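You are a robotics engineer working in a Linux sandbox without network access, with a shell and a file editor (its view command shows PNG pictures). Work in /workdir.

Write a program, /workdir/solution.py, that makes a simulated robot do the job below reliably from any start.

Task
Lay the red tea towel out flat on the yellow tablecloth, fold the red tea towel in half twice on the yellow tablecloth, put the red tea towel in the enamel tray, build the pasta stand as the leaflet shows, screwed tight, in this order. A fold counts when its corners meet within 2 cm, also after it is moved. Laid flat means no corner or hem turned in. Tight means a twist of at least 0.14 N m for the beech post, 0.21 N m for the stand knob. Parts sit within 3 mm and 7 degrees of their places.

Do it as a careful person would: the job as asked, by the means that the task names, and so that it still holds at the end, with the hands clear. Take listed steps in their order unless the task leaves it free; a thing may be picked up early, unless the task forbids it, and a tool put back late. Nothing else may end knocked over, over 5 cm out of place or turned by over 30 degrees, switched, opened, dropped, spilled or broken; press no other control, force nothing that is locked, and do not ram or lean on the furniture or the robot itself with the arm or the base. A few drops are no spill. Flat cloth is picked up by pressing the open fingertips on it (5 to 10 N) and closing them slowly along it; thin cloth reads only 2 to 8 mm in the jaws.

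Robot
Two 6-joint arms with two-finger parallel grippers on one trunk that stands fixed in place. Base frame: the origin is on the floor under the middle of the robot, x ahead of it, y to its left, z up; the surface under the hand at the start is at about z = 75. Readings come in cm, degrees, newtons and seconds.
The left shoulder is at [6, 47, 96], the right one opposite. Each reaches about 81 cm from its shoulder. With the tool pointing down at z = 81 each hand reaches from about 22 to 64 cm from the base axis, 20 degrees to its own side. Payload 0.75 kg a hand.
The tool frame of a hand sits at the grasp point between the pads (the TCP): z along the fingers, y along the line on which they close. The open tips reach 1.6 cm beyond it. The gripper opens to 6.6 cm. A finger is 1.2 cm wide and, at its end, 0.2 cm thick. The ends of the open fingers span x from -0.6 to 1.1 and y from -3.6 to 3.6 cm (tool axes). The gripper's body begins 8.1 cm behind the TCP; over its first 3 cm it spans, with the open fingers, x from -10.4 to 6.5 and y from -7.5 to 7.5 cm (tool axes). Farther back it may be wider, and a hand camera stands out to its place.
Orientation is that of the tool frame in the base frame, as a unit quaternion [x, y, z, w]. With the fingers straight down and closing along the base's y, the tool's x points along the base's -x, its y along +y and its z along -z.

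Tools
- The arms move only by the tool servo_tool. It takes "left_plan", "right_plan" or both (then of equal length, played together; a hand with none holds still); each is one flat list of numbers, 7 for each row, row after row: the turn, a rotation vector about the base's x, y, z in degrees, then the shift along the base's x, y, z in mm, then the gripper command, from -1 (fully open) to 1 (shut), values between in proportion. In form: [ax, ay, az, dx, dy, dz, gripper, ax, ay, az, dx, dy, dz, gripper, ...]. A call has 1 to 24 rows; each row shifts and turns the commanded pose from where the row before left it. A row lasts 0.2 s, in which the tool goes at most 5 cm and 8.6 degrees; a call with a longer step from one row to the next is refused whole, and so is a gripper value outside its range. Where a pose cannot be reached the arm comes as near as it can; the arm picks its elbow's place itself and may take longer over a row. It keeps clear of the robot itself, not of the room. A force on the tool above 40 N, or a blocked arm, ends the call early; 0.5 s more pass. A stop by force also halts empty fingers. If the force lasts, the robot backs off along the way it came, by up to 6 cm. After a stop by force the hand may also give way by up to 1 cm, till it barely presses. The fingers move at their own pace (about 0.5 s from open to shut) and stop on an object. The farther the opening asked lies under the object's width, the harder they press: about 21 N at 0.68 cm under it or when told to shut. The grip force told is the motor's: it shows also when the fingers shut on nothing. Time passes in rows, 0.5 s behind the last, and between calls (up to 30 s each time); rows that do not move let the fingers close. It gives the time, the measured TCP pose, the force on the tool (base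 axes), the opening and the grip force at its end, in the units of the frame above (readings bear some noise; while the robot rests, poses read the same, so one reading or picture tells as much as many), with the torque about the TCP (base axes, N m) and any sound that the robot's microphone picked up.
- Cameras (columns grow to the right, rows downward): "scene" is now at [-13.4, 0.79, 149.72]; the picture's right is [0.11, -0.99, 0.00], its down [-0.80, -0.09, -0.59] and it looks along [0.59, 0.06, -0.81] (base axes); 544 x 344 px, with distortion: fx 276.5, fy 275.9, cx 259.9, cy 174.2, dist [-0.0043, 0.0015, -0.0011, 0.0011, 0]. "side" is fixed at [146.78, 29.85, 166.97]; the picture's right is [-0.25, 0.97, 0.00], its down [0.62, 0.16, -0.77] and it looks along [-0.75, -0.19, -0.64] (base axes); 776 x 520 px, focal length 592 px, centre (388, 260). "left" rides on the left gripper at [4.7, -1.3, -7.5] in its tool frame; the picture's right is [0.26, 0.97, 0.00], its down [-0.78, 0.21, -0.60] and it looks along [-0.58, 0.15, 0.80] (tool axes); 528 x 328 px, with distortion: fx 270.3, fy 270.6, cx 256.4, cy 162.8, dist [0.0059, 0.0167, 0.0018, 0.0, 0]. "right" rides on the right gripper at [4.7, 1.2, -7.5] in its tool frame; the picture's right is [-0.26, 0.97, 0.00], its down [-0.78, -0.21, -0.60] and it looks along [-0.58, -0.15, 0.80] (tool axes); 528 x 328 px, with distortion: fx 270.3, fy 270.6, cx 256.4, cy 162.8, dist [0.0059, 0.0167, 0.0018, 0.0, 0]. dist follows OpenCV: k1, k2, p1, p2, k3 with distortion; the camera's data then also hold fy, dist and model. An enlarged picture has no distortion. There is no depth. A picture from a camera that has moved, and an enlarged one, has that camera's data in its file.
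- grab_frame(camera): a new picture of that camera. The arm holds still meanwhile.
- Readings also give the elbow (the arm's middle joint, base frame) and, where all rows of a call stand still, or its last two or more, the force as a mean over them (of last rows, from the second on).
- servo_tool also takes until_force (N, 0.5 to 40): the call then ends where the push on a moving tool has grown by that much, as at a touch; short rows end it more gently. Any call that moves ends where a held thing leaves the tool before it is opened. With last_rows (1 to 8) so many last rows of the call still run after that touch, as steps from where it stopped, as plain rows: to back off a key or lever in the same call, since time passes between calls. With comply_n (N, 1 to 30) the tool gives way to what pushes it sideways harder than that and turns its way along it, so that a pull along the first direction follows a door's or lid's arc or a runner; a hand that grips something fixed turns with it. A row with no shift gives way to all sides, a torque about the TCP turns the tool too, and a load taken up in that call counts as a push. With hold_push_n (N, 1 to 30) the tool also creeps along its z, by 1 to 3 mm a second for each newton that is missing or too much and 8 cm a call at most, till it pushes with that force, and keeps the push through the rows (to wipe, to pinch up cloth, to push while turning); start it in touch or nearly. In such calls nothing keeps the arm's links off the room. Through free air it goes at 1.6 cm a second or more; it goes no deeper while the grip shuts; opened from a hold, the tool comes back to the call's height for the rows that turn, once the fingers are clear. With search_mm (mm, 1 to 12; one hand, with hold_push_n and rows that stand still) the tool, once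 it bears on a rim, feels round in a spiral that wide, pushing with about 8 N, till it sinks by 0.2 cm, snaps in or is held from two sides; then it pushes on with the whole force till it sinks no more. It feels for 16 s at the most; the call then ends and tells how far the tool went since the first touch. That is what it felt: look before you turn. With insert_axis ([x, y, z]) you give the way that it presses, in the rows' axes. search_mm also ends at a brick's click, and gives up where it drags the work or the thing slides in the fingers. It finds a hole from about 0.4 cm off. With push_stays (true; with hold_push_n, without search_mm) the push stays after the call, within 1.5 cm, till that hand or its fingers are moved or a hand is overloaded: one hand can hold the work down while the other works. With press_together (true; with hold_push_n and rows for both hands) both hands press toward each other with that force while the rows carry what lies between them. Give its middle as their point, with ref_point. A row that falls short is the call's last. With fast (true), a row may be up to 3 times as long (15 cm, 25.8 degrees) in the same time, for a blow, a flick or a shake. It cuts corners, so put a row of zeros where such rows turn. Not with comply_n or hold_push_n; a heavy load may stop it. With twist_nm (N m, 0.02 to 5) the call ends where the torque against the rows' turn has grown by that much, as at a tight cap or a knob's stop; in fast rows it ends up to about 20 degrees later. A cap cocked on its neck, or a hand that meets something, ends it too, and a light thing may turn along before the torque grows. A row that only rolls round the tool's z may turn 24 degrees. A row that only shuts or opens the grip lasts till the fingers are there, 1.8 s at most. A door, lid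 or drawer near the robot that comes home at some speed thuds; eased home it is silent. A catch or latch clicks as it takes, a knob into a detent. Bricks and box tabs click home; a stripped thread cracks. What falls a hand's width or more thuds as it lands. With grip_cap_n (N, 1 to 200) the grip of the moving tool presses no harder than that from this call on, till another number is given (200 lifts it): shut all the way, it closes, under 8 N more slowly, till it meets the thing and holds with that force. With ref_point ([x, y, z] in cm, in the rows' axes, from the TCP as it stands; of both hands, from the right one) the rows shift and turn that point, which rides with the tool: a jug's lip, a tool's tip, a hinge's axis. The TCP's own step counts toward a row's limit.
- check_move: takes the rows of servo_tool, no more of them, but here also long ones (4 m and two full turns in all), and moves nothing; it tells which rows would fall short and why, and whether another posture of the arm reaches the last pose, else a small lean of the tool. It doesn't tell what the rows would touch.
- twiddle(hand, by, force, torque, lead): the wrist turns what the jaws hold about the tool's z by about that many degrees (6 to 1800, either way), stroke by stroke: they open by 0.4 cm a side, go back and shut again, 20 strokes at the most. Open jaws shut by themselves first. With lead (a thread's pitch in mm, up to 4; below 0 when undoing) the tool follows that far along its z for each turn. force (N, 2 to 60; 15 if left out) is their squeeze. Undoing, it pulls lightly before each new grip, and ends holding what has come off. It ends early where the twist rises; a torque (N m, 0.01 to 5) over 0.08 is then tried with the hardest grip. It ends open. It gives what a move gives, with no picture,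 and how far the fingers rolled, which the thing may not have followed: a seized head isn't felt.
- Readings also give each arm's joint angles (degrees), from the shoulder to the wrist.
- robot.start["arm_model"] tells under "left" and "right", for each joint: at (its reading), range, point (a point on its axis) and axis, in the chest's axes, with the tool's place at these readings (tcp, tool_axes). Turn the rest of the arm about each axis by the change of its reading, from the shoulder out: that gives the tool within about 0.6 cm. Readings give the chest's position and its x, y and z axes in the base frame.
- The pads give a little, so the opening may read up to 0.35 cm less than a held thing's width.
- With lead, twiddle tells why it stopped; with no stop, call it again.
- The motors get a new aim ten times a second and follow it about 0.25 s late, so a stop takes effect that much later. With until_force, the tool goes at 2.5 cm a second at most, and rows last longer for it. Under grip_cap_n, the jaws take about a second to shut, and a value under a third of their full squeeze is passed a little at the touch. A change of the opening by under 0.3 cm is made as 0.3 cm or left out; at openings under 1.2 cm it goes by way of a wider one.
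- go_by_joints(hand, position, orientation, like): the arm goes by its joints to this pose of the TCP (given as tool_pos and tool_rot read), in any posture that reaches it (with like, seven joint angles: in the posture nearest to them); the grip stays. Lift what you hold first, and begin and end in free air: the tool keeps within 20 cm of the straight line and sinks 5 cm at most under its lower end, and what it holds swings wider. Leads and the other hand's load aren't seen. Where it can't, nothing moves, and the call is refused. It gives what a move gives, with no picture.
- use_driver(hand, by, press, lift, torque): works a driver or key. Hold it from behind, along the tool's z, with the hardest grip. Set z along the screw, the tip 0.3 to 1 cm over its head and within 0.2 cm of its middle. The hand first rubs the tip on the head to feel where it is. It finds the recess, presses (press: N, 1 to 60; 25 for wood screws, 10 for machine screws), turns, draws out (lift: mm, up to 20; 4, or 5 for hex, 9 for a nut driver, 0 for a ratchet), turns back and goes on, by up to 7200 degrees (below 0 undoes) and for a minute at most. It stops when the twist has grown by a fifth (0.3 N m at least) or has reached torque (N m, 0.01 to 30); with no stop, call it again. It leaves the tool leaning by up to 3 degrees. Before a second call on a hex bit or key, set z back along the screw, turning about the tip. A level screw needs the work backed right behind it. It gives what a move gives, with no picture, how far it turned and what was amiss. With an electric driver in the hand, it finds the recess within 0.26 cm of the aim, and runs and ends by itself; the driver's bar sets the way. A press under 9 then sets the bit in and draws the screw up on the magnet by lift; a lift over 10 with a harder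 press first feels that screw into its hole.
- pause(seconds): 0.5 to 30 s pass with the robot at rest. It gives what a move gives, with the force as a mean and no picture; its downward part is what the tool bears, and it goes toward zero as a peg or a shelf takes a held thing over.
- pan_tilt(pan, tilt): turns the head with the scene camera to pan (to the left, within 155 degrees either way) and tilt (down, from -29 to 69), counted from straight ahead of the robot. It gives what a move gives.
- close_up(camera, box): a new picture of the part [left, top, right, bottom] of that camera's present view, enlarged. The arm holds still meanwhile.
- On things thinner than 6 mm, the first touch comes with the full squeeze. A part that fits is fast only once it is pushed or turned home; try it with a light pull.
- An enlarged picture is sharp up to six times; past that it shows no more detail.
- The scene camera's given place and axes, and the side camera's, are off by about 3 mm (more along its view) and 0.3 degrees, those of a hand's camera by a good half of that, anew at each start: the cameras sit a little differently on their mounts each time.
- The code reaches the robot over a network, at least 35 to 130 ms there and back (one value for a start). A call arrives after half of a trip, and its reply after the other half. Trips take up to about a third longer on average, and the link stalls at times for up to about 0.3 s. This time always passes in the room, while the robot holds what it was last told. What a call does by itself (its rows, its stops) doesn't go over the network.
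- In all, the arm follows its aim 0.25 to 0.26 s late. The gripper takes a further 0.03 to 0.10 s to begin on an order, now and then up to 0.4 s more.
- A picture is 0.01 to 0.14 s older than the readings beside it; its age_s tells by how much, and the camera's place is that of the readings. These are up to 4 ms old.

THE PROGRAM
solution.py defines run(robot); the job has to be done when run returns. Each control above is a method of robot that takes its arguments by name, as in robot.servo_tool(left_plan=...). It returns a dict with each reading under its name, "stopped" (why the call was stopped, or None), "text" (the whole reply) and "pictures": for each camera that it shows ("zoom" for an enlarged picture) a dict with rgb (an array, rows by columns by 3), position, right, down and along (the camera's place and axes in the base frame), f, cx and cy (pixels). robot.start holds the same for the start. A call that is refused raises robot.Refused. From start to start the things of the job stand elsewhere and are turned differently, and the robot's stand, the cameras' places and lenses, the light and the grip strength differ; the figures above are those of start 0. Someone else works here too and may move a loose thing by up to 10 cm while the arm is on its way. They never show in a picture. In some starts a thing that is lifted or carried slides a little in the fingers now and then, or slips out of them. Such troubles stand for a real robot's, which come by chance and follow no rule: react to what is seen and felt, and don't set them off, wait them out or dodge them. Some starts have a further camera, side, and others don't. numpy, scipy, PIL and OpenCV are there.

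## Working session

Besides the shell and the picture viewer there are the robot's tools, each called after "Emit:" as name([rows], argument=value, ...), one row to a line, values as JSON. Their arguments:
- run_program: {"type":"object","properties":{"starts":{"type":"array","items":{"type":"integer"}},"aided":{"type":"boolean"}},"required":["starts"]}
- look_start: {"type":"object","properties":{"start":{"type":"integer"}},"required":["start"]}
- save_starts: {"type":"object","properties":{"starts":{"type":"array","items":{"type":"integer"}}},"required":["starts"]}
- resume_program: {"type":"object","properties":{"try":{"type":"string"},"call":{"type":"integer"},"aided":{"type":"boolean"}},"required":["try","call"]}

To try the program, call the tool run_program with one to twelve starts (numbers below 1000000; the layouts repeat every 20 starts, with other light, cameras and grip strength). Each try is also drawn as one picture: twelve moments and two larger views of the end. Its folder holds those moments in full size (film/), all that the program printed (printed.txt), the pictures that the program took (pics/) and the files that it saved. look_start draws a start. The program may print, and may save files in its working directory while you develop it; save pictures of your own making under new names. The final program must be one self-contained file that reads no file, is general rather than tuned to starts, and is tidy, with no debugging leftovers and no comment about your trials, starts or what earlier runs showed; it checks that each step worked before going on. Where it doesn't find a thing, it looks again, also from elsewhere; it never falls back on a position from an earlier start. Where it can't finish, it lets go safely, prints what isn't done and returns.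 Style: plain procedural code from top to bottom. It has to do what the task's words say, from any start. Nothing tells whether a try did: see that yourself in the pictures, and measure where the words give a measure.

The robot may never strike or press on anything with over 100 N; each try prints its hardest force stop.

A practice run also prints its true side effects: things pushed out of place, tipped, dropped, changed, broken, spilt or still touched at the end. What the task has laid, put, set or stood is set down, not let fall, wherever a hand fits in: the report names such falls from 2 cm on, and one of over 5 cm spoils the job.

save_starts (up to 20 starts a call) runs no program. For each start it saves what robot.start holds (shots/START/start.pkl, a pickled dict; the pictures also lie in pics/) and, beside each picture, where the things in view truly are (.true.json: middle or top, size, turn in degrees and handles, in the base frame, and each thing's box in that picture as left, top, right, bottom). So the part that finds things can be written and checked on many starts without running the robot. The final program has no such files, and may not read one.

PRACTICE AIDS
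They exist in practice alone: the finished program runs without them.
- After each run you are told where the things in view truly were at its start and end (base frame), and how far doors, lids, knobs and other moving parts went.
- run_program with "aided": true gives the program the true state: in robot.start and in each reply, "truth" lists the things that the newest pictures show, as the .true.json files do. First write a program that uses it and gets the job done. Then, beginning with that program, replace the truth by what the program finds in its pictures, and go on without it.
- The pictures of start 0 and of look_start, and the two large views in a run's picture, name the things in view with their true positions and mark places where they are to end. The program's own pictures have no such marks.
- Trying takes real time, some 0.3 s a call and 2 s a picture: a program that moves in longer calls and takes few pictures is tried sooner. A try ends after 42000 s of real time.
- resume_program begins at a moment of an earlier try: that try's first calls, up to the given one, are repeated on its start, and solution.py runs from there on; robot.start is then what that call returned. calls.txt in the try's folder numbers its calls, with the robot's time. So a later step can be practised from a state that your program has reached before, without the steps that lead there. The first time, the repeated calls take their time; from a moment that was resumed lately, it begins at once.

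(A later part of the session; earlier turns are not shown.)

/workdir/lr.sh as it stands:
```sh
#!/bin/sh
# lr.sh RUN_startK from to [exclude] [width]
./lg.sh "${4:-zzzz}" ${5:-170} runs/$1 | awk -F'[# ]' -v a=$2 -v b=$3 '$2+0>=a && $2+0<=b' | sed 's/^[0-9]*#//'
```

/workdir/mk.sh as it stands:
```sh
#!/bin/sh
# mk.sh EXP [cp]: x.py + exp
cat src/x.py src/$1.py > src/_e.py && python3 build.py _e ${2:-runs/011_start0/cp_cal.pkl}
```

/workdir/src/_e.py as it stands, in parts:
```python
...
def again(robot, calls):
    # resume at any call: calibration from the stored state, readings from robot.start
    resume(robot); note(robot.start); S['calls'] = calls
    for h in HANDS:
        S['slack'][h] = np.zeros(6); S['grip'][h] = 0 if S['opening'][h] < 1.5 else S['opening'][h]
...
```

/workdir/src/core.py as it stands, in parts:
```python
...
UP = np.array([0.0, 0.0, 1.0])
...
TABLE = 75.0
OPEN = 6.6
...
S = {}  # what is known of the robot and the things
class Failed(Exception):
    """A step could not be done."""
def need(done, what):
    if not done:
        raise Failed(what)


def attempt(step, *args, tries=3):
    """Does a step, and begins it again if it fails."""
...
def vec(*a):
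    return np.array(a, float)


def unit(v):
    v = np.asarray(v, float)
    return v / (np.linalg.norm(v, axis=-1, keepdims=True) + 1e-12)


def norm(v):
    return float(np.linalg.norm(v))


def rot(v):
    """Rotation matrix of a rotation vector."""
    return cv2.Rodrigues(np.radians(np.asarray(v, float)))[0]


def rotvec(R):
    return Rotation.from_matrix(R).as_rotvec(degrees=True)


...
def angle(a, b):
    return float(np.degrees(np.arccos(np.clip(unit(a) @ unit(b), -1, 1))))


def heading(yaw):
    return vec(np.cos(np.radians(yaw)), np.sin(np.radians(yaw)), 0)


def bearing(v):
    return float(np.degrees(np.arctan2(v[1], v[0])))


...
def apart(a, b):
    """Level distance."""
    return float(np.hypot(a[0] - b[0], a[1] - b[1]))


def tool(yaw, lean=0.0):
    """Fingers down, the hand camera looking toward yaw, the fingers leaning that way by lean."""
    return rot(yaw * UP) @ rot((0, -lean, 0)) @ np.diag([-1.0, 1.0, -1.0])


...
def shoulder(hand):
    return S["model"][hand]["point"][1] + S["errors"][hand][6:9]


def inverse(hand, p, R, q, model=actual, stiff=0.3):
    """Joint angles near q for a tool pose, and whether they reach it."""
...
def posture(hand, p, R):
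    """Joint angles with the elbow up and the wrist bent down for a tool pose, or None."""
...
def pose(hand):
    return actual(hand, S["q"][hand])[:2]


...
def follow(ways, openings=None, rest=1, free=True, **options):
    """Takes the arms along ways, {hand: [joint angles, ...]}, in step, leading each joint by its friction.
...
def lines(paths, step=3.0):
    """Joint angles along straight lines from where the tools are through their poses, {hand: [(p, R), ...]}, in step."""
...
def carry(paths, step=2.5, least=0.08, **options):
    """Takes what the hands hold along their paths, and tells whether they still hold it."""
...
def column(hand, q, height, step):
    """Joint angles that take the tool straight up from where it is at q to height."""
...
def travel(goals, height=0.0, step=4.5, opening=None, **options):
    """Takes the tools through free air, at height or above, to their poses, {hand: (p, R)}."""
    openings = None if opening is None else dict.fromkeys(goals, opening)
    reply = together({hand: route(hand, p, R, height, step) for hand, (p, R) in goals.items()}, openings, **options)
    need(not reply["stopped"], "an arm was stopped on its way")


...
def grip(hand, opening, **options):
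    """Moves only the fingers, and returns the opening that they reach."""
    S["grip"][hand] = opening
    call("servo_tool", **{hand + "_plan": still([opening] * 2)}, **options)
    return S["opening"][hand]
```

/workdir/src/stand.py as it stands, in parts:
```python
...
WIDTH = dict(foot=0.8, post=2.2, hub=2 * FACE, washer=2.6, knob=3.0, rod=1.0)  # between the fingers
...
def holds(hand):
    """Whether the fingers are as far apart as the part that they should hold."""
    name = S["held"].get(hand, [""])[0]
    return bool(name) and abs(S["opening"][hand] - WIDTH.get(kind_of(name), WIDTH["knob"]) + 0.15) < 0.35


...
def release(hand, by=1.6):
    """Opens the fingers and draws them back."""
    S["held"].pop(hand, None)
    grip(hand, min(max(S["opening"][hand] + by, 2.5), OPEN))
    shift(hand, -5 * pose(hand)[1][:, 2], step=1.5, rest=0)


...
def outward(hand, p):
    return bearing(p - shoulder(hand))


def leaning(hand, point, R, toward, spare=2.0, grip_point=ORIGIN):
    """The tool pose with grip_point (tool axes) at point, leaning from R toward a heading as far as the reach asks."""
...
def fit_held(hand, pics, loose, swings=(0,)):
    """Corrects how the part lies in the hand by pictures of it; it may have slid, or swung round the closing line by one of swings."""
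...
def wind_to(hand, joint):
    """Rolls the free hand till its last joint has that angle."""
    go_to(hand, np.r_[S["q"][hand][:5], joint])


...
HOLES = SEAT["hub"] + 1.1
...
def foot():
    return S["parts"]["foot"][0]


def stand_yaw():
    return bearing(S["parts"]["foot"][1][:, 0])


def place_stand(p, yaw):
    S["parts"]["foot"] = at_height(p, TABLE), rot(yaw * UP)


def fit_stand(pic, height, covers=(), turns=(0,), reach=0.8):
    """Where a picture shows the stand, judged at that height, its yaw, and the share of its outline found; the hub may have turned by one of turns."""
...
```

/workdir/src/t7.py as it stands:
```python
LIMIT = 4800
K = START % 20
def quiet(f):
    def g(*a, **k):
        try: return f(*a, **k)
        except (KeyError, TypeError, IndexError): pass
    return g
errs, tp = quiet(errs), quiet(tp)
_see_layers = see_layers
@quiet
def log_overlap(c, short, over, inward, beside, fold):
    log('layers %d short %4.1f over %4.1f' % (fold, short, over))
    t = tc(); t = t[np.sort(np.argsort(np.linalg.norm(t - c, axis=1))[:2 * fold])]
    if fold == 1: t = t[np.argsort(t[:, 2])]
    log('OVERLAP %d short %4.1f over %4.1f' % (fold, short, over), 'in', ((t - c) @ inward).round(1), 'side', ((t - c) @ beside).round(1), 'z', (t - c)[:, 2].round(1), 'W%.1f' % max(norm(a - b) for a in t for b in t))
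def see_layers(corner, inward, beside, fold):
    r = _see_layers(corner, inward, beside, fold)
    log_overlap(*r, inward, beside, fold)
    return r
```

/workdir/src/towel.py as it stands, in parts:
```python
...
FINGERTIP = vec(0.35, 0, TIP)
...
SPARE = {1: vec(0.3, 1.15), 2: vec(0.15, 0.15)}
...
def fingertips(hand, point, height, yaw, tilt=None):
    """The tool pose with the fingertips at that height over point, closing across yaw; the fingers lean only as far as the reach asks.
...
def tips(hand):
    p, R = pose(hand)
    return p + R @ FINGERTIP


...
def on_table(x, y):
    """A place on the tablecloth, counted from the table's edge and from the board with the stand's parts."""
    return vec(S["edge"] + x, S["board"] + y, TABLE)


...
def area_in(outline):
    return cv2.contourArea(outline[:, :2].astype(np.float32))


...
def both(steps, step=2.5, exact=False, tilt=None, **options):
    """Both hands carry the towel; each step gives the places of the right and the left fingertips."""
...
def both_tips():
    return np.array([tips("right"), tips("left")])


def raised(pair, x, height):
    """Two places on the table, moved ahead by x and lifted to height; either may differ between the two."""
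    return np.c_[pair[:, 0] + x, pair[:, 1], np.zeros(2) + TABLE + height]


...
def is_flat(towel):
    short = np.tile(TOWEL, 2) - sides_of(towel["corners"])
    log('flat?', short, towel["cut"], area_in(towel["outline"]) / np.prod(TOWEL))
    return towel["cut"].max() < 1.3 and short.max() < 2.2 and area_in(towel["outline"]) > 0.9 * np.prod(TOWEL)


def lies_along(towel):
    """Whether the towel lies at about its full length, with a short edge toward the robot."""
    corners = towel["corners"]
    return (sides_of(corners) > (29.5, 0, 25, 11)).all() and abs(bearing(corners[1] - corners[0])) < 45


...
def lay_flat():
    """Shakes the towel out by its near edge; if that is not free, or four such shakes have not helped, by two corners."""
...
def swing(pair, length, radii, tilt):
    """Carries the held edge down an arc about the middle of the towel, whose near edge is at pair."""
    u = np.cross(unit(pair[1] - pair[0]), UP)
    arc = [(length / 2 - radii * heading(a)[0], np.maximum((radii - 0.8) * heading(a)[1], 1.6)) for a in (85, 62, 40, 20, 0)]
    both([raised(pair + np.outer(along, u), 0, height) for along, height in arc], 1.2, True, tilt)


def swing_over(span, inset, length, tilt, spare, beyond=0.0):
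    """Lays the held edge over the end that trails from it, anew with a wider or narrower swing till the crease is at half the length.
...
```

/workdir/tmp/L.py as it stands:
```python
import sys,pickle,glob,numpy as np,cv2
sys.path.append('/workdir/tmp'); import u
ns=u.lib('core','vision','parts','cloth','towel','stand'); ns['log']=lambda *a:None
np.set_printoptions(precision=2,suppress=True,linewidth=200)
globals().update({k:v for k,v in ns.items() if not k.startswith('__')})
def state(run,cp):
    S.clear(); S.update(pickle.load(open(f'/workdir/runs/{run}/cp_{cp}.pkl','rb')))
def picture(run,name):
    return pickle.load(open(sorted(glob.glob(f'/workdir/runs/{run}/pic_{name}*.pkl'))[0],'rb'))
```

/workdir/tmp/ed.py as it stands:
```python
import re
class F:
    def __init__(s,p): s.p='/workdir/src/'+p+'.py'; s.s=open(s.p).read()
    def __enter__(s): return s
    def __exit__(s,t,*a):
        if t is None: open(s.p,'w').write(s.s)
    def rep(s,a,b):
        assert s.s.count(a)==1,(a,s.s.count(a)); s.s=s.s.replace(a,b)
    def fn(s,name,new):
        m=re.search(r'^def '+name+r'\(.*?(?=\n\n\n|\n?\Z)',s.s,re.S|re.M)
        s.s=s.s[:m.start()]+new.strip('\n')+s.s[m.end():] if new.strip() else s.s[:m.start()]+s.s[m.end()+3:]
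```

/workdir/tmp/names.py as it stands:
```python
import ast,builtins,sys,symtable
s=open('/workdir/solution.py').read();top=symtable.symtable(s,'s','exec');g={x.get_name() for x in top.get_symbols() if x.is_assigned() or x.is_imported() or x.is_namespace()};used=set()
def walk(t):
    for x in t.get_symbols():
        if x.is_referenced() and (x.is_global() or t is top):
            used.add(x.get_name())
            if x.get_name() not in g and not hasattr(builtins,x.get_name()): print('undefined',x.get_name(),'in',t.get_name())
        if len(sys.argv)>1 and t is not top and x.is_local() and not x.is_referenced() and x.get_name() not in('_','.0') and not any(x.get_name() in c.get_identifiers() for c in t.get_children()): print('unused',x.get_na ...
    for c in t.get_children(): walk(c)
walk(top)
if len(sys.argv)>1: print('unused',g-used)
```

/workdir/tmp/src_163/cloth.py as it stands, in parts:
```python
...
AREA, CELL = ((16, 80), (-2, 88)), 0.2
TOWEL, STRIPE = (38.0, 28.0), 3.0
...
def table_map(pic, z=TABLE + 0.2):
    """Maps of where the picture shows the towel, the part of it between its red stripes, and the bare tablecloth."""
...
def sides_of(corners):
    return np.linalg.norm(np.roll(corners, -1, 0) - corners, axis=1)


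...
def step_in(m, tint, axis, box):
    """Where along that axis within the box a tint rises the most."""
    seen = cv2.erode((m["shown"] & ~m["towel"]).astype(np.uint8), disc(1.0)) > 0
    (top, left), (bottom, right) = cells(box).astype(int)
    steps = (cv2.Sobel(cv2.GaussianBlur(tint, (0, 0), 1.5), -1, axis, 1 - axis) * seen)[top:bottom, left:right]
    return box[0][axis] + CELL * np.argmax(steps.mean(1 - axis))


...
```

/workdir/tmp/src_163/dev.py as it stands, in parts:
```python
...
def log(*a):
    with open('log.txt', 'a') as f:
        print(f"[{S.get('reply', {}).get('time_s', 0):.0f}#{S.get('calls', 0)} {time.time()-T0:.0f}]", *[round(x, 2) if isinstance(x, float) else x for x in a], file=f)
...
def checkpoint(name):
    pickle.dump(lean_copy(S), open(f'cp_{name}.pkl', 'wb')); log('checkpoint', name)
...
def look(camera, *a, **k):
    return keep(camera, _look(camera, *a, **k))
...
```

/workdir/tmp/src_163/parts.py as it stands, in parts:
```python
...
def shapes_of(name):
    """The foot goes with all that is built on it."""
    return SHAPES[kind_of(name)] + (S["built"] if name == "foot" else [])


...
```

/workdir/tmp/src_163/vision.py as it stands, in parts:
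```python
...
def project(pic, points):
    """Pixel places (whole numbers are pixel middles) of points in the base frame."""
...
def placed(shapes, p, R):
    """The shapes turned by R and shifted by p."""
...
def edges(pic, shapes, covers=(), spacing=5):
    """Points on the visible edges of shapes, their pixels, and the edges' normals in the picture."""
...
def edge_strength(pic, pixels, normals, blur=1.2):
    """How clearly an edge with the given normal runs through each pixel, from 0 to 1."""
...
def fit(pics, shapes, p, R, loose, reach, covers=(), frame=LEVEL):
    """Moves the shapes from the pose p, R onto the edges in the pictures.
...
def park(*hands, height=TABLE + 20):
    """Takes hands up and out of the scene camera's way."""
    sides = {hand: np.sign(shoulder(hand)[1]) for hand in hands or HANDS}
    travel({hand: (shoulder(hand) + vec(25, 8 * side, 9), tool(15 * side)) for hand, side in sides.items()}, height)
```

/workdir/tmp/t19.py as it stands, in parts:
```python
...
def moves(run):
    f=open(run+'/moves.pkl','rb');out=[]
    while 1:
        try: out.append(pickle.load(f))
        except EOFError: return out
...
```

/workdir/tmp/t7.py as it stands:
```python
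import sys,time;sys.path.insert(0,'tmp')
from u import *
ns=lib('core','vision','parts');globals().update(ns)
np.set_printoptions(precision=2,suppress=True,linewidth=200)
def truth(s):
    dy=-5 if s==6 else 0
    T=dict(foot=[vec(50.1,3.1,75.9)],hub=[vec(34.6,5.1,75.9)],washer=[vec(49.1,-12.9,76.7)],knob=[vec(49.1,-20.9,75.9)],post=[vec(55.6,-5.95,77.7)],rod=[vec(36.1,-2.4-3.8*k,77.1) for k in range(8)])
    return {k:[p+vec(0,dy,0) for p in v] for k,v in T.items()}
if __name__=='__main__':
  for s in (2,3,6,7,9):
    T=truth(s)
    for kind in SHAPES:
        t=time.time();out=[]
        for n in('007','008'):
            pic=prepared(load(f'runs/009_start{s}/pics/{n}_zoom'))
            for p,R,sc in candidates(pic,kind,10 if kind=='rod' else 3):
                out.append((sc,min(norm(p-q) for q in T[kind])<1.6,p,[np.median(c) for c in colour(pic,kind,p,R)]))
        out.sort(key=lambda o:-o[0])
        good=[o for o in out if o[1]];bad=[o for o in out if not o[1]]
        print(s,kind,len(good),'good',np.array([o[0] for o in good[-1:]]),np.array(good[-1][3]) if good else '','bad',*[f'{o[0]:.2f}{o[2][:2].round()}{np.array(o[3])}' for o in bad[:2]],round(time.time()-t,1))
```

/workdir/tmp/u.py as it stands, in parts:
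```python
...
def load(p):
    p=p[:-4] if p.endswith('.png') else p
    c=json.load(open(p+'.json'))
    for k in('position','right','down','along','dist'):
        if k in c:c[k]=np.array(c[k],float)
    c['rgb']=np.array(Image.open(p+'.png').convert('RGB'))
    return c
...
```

View /workdir/tmp/m.png

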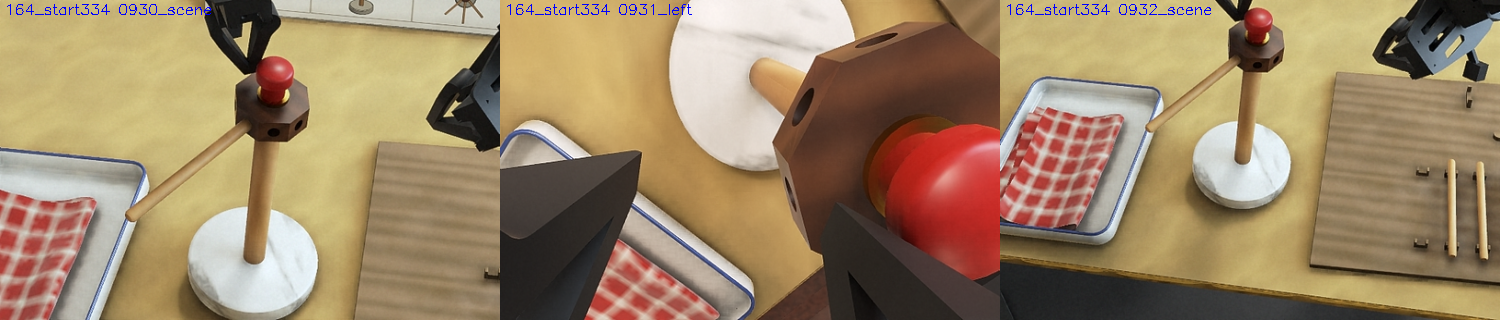

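```bash
cd /workdir && for d in runs/164_start*; do echo "${d##*start} $(grep -hE '\] +(lifted|lowered) left' $d/log.txt | sed -E 's/.* (l)[a-z]+ left \[ *([0-9.]+) +([0-9.]+) +([0-9.]+) *\].*/\4/' | tr '\n' ' ')"; done; cat > tmp/e33c.py <<'EOF'
import sys; sys.path.append('tmp')
from ed import F
with F('stand') as f:
    f.fn('need_stand','''def stand_in(pic):
    """Where within 14 cm of its place a picture shows the stand, and the share of its outline found there."""
    (p, R), line = S["parts"]["foot"], np.arange(-14, 14.1, 0.35)
    points, _, normals = edges(pic, placed(shapes_of("foot"), p, R))
    shifts = np.array([(x, y, 0) for x in line for y in line])
    scores, fits = edge_strength(pic, np.array([project(pic, points + by) for by in shifts]), normals[None], 2)[0].mean(1), []
    for _ in range(8):
        by = shifts[np.argmax(scores)]
        scores[np.linalg.norm(shifts - by, axis=1) < 1] = 0
        fits.append(fit([pic], shapes_of("foot"), p + by, R, (0.6, 0.6, 0.1, 0.3, 0.3, 8), 0.4))
    return max(fits, key=lambda f: f[2])[::2]


def need_stand(seen):
    """If the stand is not seen at its place, looks for it round about, and has the step begin again."""
    if not seen:
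        if S["failures"] > 1 and S["held"].get("left", ["stand"])[0] == "stand":
            release("left")
            park("left", height=TABLE + 31)
        p, share = stand_in(look("scene", foot() + np.outer((0, HOLES), UP), 17))
        log('searched', p - foot(), share)
        if share > 0.4:
            place_stand(p, stand_yaw())
        raise Failed("the stand is not where it was")
''')
EOF
python3 tmp/e33c.py; cd tmp; cat > ss.py <<'EOF'
from L import *
import time
state('164_start334','rod0'); S['failures']=0
for yaw in (153,165,120):
  for p in (vec(41.2,19.7,75),vec(46,12,75),vec(35,27,75)):
    place_stand(p,yaw); t=time.time(); r=stand_in(picture('164_start334','0932_scene')); print(yaw,p,r,round(time.time()-t,1))
place_stand(r[0],153); print(fit_stand(picture('164_start334','0930_scene'),27.8,(),(0,-9,9,-18,18),1.8))
EOF
python3 ss.py
```

```text
320 101.4 101.4 101.8 101.2 101.4 101.4 101.7 101.2 101.4 101.3 101.1 100.8 101. 101. 
321 101.2 101.2 101.1 101.1 101.4 101.3 101.3 101.1 101. 100.9 101. 101. 101.4 101.1 
323 
327 102.1 101.3 101.2 101.2 100.9 100.8 101.1 101. 101.2 101. 101.2 101.1 101.3 101.1 101.5 101.2 
332 101.9 101.2 101.3 101.3 101.8 101.1 101.2 101.3 101. 101. 101.1 101.1 101.2 101. 101.3 101.2 101.1 101.2 
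333 101.3 101.3 101.2 101. 101.1 100.9 101.3 101.1 101.3 101. 101.2 100.9 101.4 101.3 
334 101.9 101.4 101.7 101.9 
335 101.2 101.3 101.3 101.4 101.3 101. 101.5 101.4 101.2 101.2 101.4 101.2 101.2 101.1 101.6 101.3 
336 102.1 101. 101.8 101.4 101.2 101. 101.6 101.3 101.4 101. 101.5 101.4 101.6 101.2 101.8 101.3 
337 101.4 101.3 102. 101.3 101.3 100.9 101.1 101.2 101.2 101.2 101.2 101. 101.5 101.2 101.4 101. 101.6 101.2 
338 101.2 101.3 101.1 101.2 101.5 101.1 101.4 101.3 101.2 101.3 101.2 101.2 101.3 101.2 
339 102.3 101.4 101.4 101.4 101.1 101.1 101.2 101.2 101.2 101.2 101.4 101.1 101.4 101.3 101.3 101.2 
153 [41.2 19.7 75. ] (array([39.51, 16.89, 75.  ]), 0.42857142857142855) 1.0
153 [46. 12. 75.] (array([39.51, 16.89, 75.01]), 0.42857142857142855) 0.8
153 [35. 27. 75.] (array([39.49, 16.9 , 75.01]), 0.4369747899159664) 0.9
165 [41.2 19.7 75. ] (array([39.5 , 20.77, 75.  ]), 0.33430232558139533) 0.9
165 [46. 12. 75.] (array([39.51, 20.76, 74.99]), 0.3372093023255814) 0.8
165 [35. 27. 75.] (array([39.5 , 20.77, 75.  ]), 0.3372093023255814) 0.9
120 [41.2 19.7 75. ] (array([39.5 , 20.78, 75.  ]), 0.33238636363636365) 0.8
120 [46. 12. 75.] (array([39.5 , 20.77, 75.  ]), 0.3314285714285714) 0.8
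120 [35. 27. 75.] (array([39.6 , 16.59, 75.01]), 0.3547486033519553) 1.0
(array([39.59, 16.76, 74.99]), 146.95660664323384, 0.44779582366589327)
```

```bash
cd /workdir && cat > tmp/e33d.py <<'EOF'
import sys; sys.path.append('tmp')
from ed import F
with F('stand') as f:
    f.rep('''        if S["failures"] > 1 and S["held"].get("left", ["stand"])[0] == "stand":
            release("left")
            park("left", height=TABLE + 31)
''','''        if not holds("left") or S["held"]["left"][0] == "stand" and S["failures"] > 1:  # the stand may lean on the hand
            release("left", 0)
            park("left", height=TABLE + 33)
''')
    f.rep('''            release("left", 0)''','''            release("left", 1.6 * holds("left"))''')
    f.rep('''    grip("left", WIDTH[name] + 1.6)
    wind_to("left", joint)
''','''    grip("left", WIDTH[name] + 1.6)
    if apart(pose("left")[0], foot()) > 5:
        travel({"left": (foot() + (height + 5) * UP, tool(40))}, TABLE + 33, 3.5)
    wind_to("left", joint)
''')
    i=f.s.index('def outward(hand, p):'); j=f.s.index('def fit_held(')
    moved=f.s[i:j]; f.s=f.s[:i]+f.s[j:]
with F('core') as f:
    f.rep('def column(hand, q, height, step):', moved+'def column(hand, q, height, step):')
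with F('towel') as f:
    f.rep('''        follow(lines({hand: [(lifted, tipped), (lifted + by, tipped), (p + by, R)]}, 0.6), {hand: 2.2}, hold_push_n=3, insert_axis=[0, 0, -1], push_stays=True)''',
'''        path = [leaning(hand, at, axes, bearing(by), 0.8, FINGERTIP) for at, axes in ((p + 0.25 * UP, tipped), (p + 0.25 * UP + by, tipped), (p + by, R))]
        follow(lines({hand: path}, 0.6), {hand: 2.2}, hold_push_n=3, insert_axis=[0, 0, -1], push_stays=True)''')
    f.rep('''        (p, R), steps = pose(hand), steps + 1''','''        p, R, steps = tips(hand), pose(hand)[1], steps + 1''')
    f.rep('''        lifted = tips(hand) - tipped @ FINGERTIP + 0.25 * UP
''','')
    f.rep('''def slide_to_side():''','''def table_side(near, within):
    """Where the left hand's camera shows the table's left side, within that distance of a guess."""
    bare = table_map(look("left"), TABLE)
    box = (S["edge"] + 4, near - within), (S["edge"] + 16, min(near + within, AREA[1][1] - 1))
    return step_in(bare, np.float32(~bare["bare"]), 1, box) + 0.1


def slide_to_side():''')
EOF
python3 tmp/e33d.py; cd tmp; cat > r323.py <<'EOF'
from L import *
state('164_start323','drawn2')
f=open('/workdir/runs/164_start323/moves.pkl','rb'); M={}
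while True:
    try: m=pickle.load(f); M[m[0]]=m
    except EOFError: break
drawn=both_tips(); print(drawn,S['q'])
for k in (303,304,305,306):
  if k in M:
    for h in M[k][3]: S['q'][h]=M[k][3][h][0]
    print(k,S['q'],both_tips().ravel())
p,R=fingertips('right',drawn[0],drawn[0][2]-TABLE,bearing(drawn[1]-drawn[0]))
print(p,posture('right',p,R),norm(p-20*R[:,2]-shoulder('right')), angle(R[:,2],-UP))
p0,R0=pose('right'); q=S['q']['right']; t=rotvec(R@R0.T)
for s in np.linspace(0,1,9):
    pp,RR=p0+s*(p-p0),rot(s*t)@R0; q,ok=inverse('right',pp,RR,q); print(q,ok,round(norm(pp-20*RR[:,2]-shoulder('right')),1))
print(S['model']['right']['range'].T)
EOF
python3 r323.py
```

```text
[[41.39 14.04 83.84]
 [41.6  27.54 83.92]] {'left': array([ 30.03,  18.82, 105.51,  -4.07,  53.04, 116.59]), 'right': array([ 60.85,  56.64,  46.02,  -2.1 ,  37.62, -29.99])}
303 {'left': array([ 32.  ,  16.86, 127.88,   1.92,  40.4 , 121.81]), 'right': array([ 58.87,  66.24,  45.89,  49.29,  42.19, -66.02])} [32.12 17.1  76.76 30.56 30.7  77.03]
304 {'left': array([ 31.74,  17.65, 127.91,   2.05,  39.72, 121.38]), 'right': array([ 58.87,  66.24,  45.89,  49.29,  42.19, -66.02])} [32.12 17.1  76.76 30.6  30.81 76.59]
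306 {'left': array([ 29.68,  19.53, 105.39,  -3.67,  53.43, 115.11]), 'right': array([ 60.54,  59.36,  41.66,  -1.37,  41.55, -31.09])} [41.56 13.95 82.83 41.46 27.75 83.47]
[40.9  13.53 85.31] [ 60.86  58.16  42.28  -2.14  41.56 -29.4 ] 58.32814524060434 36.00000000015774
[ 60.54  59.36  41.66  -1.37  41.55 -31.09] True 58.4
[ 60.58  59.2   41.75  -1.46  41.54 -30.88] True 58.4
[ 60.62  59.05  41.83  -1.56  41.54 -30.67] True 58.4
[ 60.66  58.9   41.91  -1.66  41.54 -30.46] True 58.4
[ 60.7   58.75  41.99  -1.75  41.54 -30.25] True 58.4
[ 60.74  58.6   42.07  -1.85  41.55 -30.04] True 58.4
[ 60.78  58.45  42.14  -1.94  41.55 -29.83] True 58.3
[ 60.82  58.31  42.21  -2.04  41.55 -29.61] True 58.3
[ 60.86  58.16  42.28  -2.14  41.56 -29.4 ] True 58.3
[[-175. -104.    2. -175. -105. -175.]
 [ 175.   70.  178.  175.  126.  175.]]
```

```bash
cd /workdir && cat > tmp/e33e.py <<'EOF'
import sys; sys.path.append('tmp')
from ed import F
with F('core') as f:
    f.rep('def lines(paths, step=3.0):','def lines(paths, step=3.0, within=0.7):')
    f.rep('- p - by * k / n) > 0.7:','- p - by * k / n) > within:')
    f.rep('def carry(paths, step=2.5, least=0.08, **options):','def carry(paths, step=2.5, least=0.08, within=0.7, **options):')
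    f.rep('    ways = lines(paths, step)\n','    ways = lines(paths, step, within)\n')
with F('towel') as f:
    f.rep('need(carry(paths, step, **options), "the towel slipped from a hand")','need(carry(paths, step, within=2.5, **options), "the towel slipped from a hand")')
    f.rep('carry(paths, 1.0), "the towel','carry(paths, 1.0, within=2.5), "the towel')
    f.fn('table_side','''def side_in(m, low, high):
    """Where between low and high a map shows the table's left side."""
    return step_in(m, np.float32(~m["bare"]), 1, ((S["edge"] + 3, low), (S["edge"] + 18, min(high, AREA[1][1] - 1)))) + 0.1


def find_side(m):
    """Where the table ends on the left, judged by a map and then more exactly from beside the left hand's fingertips."""
    rough = side_in(m, S["board"] + 55, np.inf)
    travel({"left": fingertips("left", vec(S["edge"] + 8.8, rough - 2, TABLE), 3, 60)}, TABLE + 8, opening=OPEN, rest=3)
    side = side_in(table_map(look("left"), TABLE), rough - 2.4, rough + 2.4)
    log('SIDE', rough, side)
    return side
''')
    f.rep('''        side = S.setdefault("side", step_in(m, np.float32(~m["bare"]), 1, (on_table(3, 55), (S["edge"] + 18, AREA[1][1] - 1, TABLE))) + 0.3)
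''','''        side = S["side"] = S.get("side") or find_side(m)
''')
    f.fn('swing','''def swing(pair, length, radii, tilt, inward):
    """Carries the held edge down an arc about the middle of the towel, whose near edge is at pair; the left hand keeps that far inward."""
    v = unit(pair[1] - pair[0])
    arc = [(length / 2 - radii * heading(a)[0], np.maximum((radii - 0.8) * heading(a)[1], 1.6)) for a in (85, 62, 40, 20, 0)]
    both([raised(pair + np.outer(along, np.cross(v, UP)) - np.outer((0, inward), v), 0, height) for along, height in arc], 1.2, True, tilt)
''')
    f.rep('''    A folded right side looks short''','''    A wider swing of the left hand would also roll up the right side along the diagonal, unless it keeps inward.
    A folded right side looks short''')
    f.rep('''def swing_over(span, inset, length, tilt, spare, beyond=0.0):''','''def swing_over(span, inset, length, tilt, spare, within, beyond=0.0):''')
    f.rep('''    radii, drawn, excess = length / 2 - 6.4 + 0.4 * spare, both_tips(), np.zeros(2)''','''    radii, drawn, excess, inward = length / 2 - 6.4 + 0.4 * spare, both_tips(), np.zeros(2), 0.0''')
    f.rep('''        swing(pair, length, radii, tilt)
''','''        swing(pair, length, radii, tilt, inward)
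''')
    f.rep("""'along', (both_tips() - pair) @ u)""","""'along', (both_tips() - pair) @ u, inward)""")
    f.rep('''        even = abs(excess) < (0.55, 0.5)
        radii = np.where(even, radii, wider)
        if even.all():
            break
''','''        even = (excess > -0.55) & (excess < within)
        if even.all():
            break
        by, radii = (wider - radii) * ~even, np.where(even, radii, wider)
        inward = np.clip(inward + 0.58 * by[1] - np.clip(excess[0] + 0.1, -0.8, 0.4), 0, 2.2)
''')
    f.rep('''swing(pair, length, vec(wider[0] + beyond, radii[1] - 0.1), tilt)''','''swing(pair, length, vec(max(wider[0] + beyond, length / 2 - 5), radii[1] - 0.1), tilt, inward)''')
    f.rep('''-20, SPARE[1])''','''-20, SPARE[1], (0.45, 0.25))''')
    f.rep('''9, SPARE[2], 0.65)''','''9, SPARE[2], (0.55, 0.5), 0.65)''')
EOF
python3 tmp/e33e.py; python3 build.py && python3 tmp/names.py | grep undefined | grep -v 'in top'; ./lr.sh 164_start323 613 830 'stroked|bear|exact|pat|spread|vacated|pressed|ERR|rope|hang l' 200 | cut -c1-150 | head -70
```

```text
2699 lines
613 seen 29.8 17.1 77.2 | 63.6 12.9 75.1 | 63.4 40.0 75.4 | 37.9 40.0 76.6 | open 0.9 top 77.4 seen (29.0 14.2) (62.5 12.6) (62.8 40.7) (32.7 40.9)
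613 flat? [4.43 -0.1 7.94 1.08] [3.29 0.25 1.05 0.82] 0.82
613 AGAIN the towel does not lie flat
614 seen 29.8 17.1 77.2 | 63.6 12.9 75.1 | 63.4 40.0 75.4 | 37.9 40.0 76.6 | open 0.9 top 77.4 seen (29.0 14.2) (62.5 12.6) (62.7 40.7) (32.7 40.9)
614 flat? [4.43 -0.15 8. 1.08] [3.34 0.25 1.06 0.82] 0.82
615 seen 29.8 17.1 77.2 | 63.6 12.9 75.1 | 63.4 40.0 75.4 | 37.9 40.0 76.6 | open 0.9 top 77.4 seen (29.0 14.2) (62.6 12.6) (62.7 40.7) (32.7 40.8)
617 vacated 0.0
619 bear left [34.7 38.3 74.8] t-0.96 o6.51 F[-0.9 0.4 9.1] right [31.5 15.7 75.5] t-1.23 o6.6 F[-1.2 -2.9 4.]
620 bear left [34.5 38.3 74.9] t-0.49 o6.6 F[0.3 0.5 11.7] right [31.5 15.8 75.5] t-0.52 o6.6 F[-4.3 -9.8 8.7]
620 pressed left [34.5 38.3 74.9] t-0.49 o6.6 F[0.3 0.5 11.7] right [31.5 15.8 75.5] t-0.52 o6.6 F[-4.3 -9.8 8.7]
621 bear left [37. 37.9 74.9] t0.27 o1.08 F[-3.4 -0.5 6.9] right [33.5 15.9 75.6] t-0.15 o1.1 F[-5.7 -7.4 8.5]
622 bear left [37. 37.9 75.] t0.50 o0.22 F[-3.1 0.8 3.8] right [33.9 15.6 75.6] t0.01 o0.26 F[-0.9 -0.5 6.3]
622 pinched left [37. 37.9 75.] t0.50 o0.22 F[-3.1 0.8 3.8] right [33.9 15.6 75.6] t0.01 o0.26 F[-0.9 -0.5 6.3]
624 exact? left [30.1 37.9 81.2] t-0.67 o0.22 F[4.2 -1.5 -3.1] right [27. 15.6 80.8] t-4.65 o0.26 F[2.8 10.6 -2.8]
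624 exact? left [30.1 37.9 81.2] t-0.67 o0.22 F[4.2 -1.5 -3.1] right [27. 15.6 80.8] t-4.65 o0.26 F[2.8 10.6 -2.8]
626 spread left [25.7 34.3 112.5] t-0.22 o0.22 F[4. -2.7 3.5] right [25.9 15.6 113.] t-12.81 o0.26 F[2.4 4.3 -1.2]
627 spread left [25.6 35.4 112.5] t-0.34 o0.22 F[2.9 -3. 2.8] right [25.9 15.6 113.] t-12.81 o0.26 F[1.3 4. -1.5]
628 spread left [25.6 36.4 112.5] t-0.44 o0.22 F[3.7 -2.6 2.3] right [25.9 15.6 113.] t-12.81 o0.26 F[2.7 4. 0.2]
629 spread left [25.7 37.4 112.6] t-0.30 o0.22 F[3.1 -1.6 2.4] right [25.9 15.6 113.] t-12.81 o0.26 F[0.7 4. 0.3]
630 spread left [25.5 38.5 112.6] t-0.12 o0.22 F[3.5 -1.4 2.6] right [25.9 15.6 113.] t-12.81 o0.26 F[1.4 4.7 -0.4]
631 spread left [25.4 39.3 112.5] t-0.12 o0.22 F[3.1 -3.4 2.7] right [25.7 15.6 113.] t-12.80 o0.26 F[0.6 4.6 -0.2]
632 spread left [25.4 40. 112.5] t-0.07 o0.22 F[2.9 -5.7 1.8] right [25.4 15.8 113.2] t-12.63 o0.26 F[-0.8 2.7 -3.9]
633 spread left [25.4 40.8 112.6] t-0.06 o0.22 F[4.5 -10.1 2.5] right [25.2 15.8 113.3] t-12.68 o0.26 F[1.2 8.3 -1.7]
635 hang left [24.4 39.2 112.5] t-0.06 o0.22 F[4. -6.1 2.5] right [25.5 14.6 112.] t-14.01 o0.26 F[3. 16.3 5.]
635 hang 24.0 17.1 112.0 | 27.8 17.1 83.8 | 25.5 43.2 86.7 | 25.7 41.5 115.7 | open 0.09 top 117.0 
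639 seen 19.9 18.9 67.0 | 49.7 17.4 75.1 | 48.3 44.4 75.4 | 21.5 44.6 64.5 | open 0.78 top 76.0 seen (21.1 17.6) (48.6 17.2) (47.3 45.2) (22.0 42.8)
641 vacated 0.0
643 bear left [46.5 31.2 74.9] t0.16 o0.0 F[-5.2 2.3 4.] right [26.5 -12.1 92.1] t-0.40 o5.04 F[2.9 5.8 -0.5]
644 stroked left [58.8 30.6 75.] t-0.16 o0.0 F[-10.6 3.4 5.6] right [26.6 -12.1 92.1] t-0.41 o5.04 F[3.2 5.9 -1.3]
647 seen 26.6 20.1 77.1 | 61.4 16.6 75.1 | 61.4 43.8 75.4 | 24.1 45.5 75.1 | open 1.0 top 77.1 seen (23.7 17.9) (60.3 16.4) (60.6 44.6) (23.5 44.7)
650 bear left [25.3 19.6 75.] t-4.24 o0.0 F[-2.1 3.9 4.5] right [26.6 -12.1 92.1] t-0.45 o5.04 F[2.9 5.5 -0.5]
650 pat left [25.3 19.6 75.] t-4.24 o0.0 F[-2.1 3.9 4.5] right [26.6 -12.1 92.1] t-0.45 o5.04 F[2.9 5.5 -0.5]
652 bear left [24.9 18.4 75.] t-8.32 o0.0 F[-2.8 3.5 3.3] right [26.6 -12.1 92.1] t-0.45 o5.04 F[3. 5.8 -1.]
652 pat left [24.9 18.4 75.] t-8.32 o0.0 F[-2.8 3.5 3.3] right [26.6 -12.1 92.1] t-0.45 o5.04 F[3. 5.8 -1.]
655 seen 25.9 19.4 77.3 | 61.4 16.6 75.1 | 61.4 43.8 75.4 | 24.1 45.5 75.1 | open 1.0 top 77.3 seen (23.8 17.7) (60.3 16.4) (60.6 44.6) (23.5 44.7)
658 bear left [59.1 42.8 75.] t-0.22 o0.0 F[-6.6 0.4 2.6] right [26.6 -12.1 92.1] t-0.45 o5.04 F[3. 5.5 -0.6]
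658 pat left [59.1 42.8 75.] t-0.22 o0.0 F[-6.6 0.4 2.6] right [26.6 -12.1 92.1] t-0.45 o5.04 F[3. 5.5 -0.6]
660 bear left [60. 43.6 75.] t0.10 o0.0 F[-7.8 0.7 3.1] right [26.6 -12.1 92.1] t-0.45 o5.04 F[2.9 5.8 -0.9]
660 pat left [60. 43.6 75.] t0.10 o0.0 F[-7.8 0.7 3.1] right [26.6 -12.1 92.1] t-0.45 o5.04 F[2.9 5.8 -0.9]
663 seen 25.9 19.4 77.3 | 61.4 16.6 75.1 | 61.5 43.8 75.4 | 24.1 45.5 75.1 | open 1.0 top 77.3 seen (23.9 17.7) (60.3 16.4) (60.6 44.5) (23.4 44.7)
663 flat? [1.61 -0.15 0.8 1.03] [1.48 0.22 1.04 0.19] 0.93
663 AGAIN the towel does not lie flat
664 seen 25.9 19.4 77.3 | 61.4 16.6 75.1 | 61.5 43.8 75.4 | 24.1 45.5 75.1 | open 1.0 top 77.3 seen (23.9 17.7) (60.3 16.4) (60.6 44.5) (23.5 44.7)
664 flat? [1.59 -0.14 0.87 1.03] [1.48 0.24 1.01 0.17] 0.93
665 seen 25.9 19.4 77.3 | 61.4 16.6 75.1 | 61.5 43.8 75.4 | 24.1 45.5 75.1 | open 1.0 top 77.3 seen (23.9 17.7) (60.3 16.4) (60.5 44.5) (23.4 44.7)
667 vacated 0.0
669 bear left [25.9 19.6 75.] t-0.10 o0.0 F[-2.4 3.2 3.1] right [26.6 -12.2 92.1] t-0.45 o5.04 F[3.1 5.5 -0.8]
670 stroked left [27.4 15.6 75.] t-0.02 o0.0 F[-2.8 6. 6.7] right [26.6 -12.2 92.1] t-0.45 o5.04 F[3. 5.8 -0.6]
673 seen 27.5 15.7 77.3 | 62.5 17.1 75.1 | 60.1 44.0 75.4 | 22.5 41.5 75.1 | open 1.0 top 77.3 seen (25.3 13.8) (61.5 16.7) (59.4 44.8) (21.9 40.8)
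675 vacated 0.0
677 bear left [59.2 30.6 74.9] t0.04 o0.0 F[-6.5 2.4 3.2] right [26.6 -12.2 92.1] t-0.43 o5.04 F[3. 5.3 -0.6]
678 stroked left [63.2 30.2 75.] t-0.21 o0.0 F[-11.7 2.4 6.] right [26.6 -12.2 92.1] t-0.43 o5.04 F[2.8 5. 0.3]
681 seen 30.6 16.4 77.3 | 66.3 16.6 75.1 | 64.2 43.5 75.4 | 26.8 42.1 75.1 | open 1.0 top 77.3 seen (28.5 14.7) (65.2 16.4) (63.6 44.3) (26.1 41.4)
683 vacated 0.0
685 bear left [30.3 16.7 75.] t0.08 o0.0 F[-2.5 3.9 3.8] right [26.6 -12.2 92.1] t-0.44 o5.04 F[2.9 5.6 -0.5]
686 stroked left [27.9 15.3 75.] t0.19 o0.0 F[6.1 -2.9 8.3] right [26.6 -12.2 92.1] t-0.44 o5.04 F[2.5 5.3 0.]
687 stroked left [26.7 15.6 75.] t-0.21 o0.0 F[3.7 -4.9 0.4] right [26.6 -12.2 92.1] t-0.44 o5.04 F[2.7 4.4 -0.9]
690 seen 27.2 15.4 77.3 | 62.9 14.1 75.1 | 62.0 41.2 75.5 | 24.8 41.5 75.1 | open 1.0 top 77.3 seen (24.9 13.7) (61.9 13.9) (61.4 41.9) (24.2 40.7)
692 vacated 0.0
694 bear left [26.3 38.7 75.] t-0.59 o6.58 F[1.2 0.1 3.2] right [27.2 15.6 75.5] t-1.10 o6.6 F[-2.3 -5.3 5.]
695 bear left [26.4 38.6 74.8] t-0.98 o6.51 F[-1.5 1.8 14.6] right [27.2 15.8 75.5] t-0.83 o6.6 F[-3. -9.2 9.]
696 bear left [26.3 38.6 74.9] t-0.48 o6.6 F[-0.3 1.9 13.7] right [27.2 15.8 75.6] t-0.68 o6.6 F[-3.6 -9.7 8.4]
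696 pressed left [26.3 38.6 74.9] t-0.48 o6.6 F[-0.3 1.9 13.7] right [27.2 15.8 75.6] t-0.68 o6.6 F[-3.6 -9.7 8.4]
697 bear left [28.6 38.7 74.9] t0.50 o1.21 F[-6.7 0.2 8.7] right [29.3 16.3 75.6] t-0.22 o1.28 F[-6.8 -8.5 9.5]
698 bear left [28.7 38.7 74.9] t0.37 o0.88 F[-2.7 -0.2 8.] right [29.7 16. 75.6] t0.00 o0.29 F[-2.7 -2.3 5.1]
699 bear left [28.8 38.8 74.9] t0.51 o0.24 F[-3.2 1. 8.1] right [29.7 16. 75.6] t0.00 o0.29 F[-2.7 -2.9 4.9]
699 pinched left [28.8 38.8 74.9] t0.51 o0.24 F[-3.2 1. 8.1] right [29.7 16. 75.6] t0.00 o0.29 F[-2.7 -2.9 4.9]
701 exact? left [22.4 38.7 81.2] t7.19 o0.26 F[0. 0.8 -4.6] right [23.2 16.1 80.6] t-6.67 o0.29 F[2.1 9.9 -2.1]
702 exact? left [22.4 38.6 81.2] t7.17 o0.26 F[1.1 -0.7 -4.2] right [23.1 16. 80.9] t-6.22 o0.29 F[2.4 13.7 -2.8]
704 spread left [25.4 34.4 112.3] t0.41 o0.26 F[3.1 -2.8 3.2] right [25.8 15.6 112.9] t-12.41 o0.29 F[0.7 -0.7 -3.5]
```

```bash
cd /workdir && cat > tmp/e33f.py <<'EOF'
import sys; sys.path.append('tmp')
from ed import F
with F('towel') as f:
    f.fn('is_flat','''def is_flat(towel, leeway=0.0):
    """Whether the towel lies along the table at its full size, with no more than a little of a corner or hem missing."""
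    short = np.tile(TOWEL, 2) - sides_of(towel["corners"])
    log('flat?', short, towel["cut"], area_in(towel["outline"]) / np.prod(TOWEL))
    return lies_along(towel) and max(towel["cut"].max() - 1.3, short.max() - 2.2) < leeway and area_in(towel["outline"]) > 0.9 * np.prod(TOWEL)
''')
    f.rep('def lay_flat():','def lay_flat(leeway):')
    f.rep('if not (lies_along(towel) and is_flat(towel)):','if not is_flat(towel, leeway):')
    f.rep('need(lies_along(towel) and is_flat(towel), "the towel does not lie flat")','need(is_flat(towel, leeway), "the towel does not lie flat")')
    f.rep('''    checkpoint('flat')''','''    S["lay flat"] = S.get("lay flat") or is_flat(towel)
    checkpoint('flat')''')
    f.rep('''    last = S["failures"] == PASSES - 1
''','''    leeway, last = 0.5 * S["failures"], S["failures"] == PASSES - 1
''')
    f.rep('attempt(lay_flat, tries=10)','attempt(lay_flat, leeway, tries=8)')
    f.rep('PASSES = 4 ','PASSES = 3 ')
    f.rep('''    need(even, "the towel is in the tray, but its corners do not meet")''','''    need(even, "the towel is in the tray, but its corners do not meet")
    need(S["lay flat"], "the towel is folded and in the tray, but a corner was turned in when it was laid out")''')
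EOF
python3 tmp/e33f.py; python3 build.py && python3 tmp/names.py | grep undefined | grep -v 'in top'; (cat src/t7.py; cat <<'EOF'
LIMIT = 1900
def build_stand(): pass
PASSES = 1
EOF
) > src/t8.py; ./mk.sh t8
```

```text
2702 lines
call 52
```

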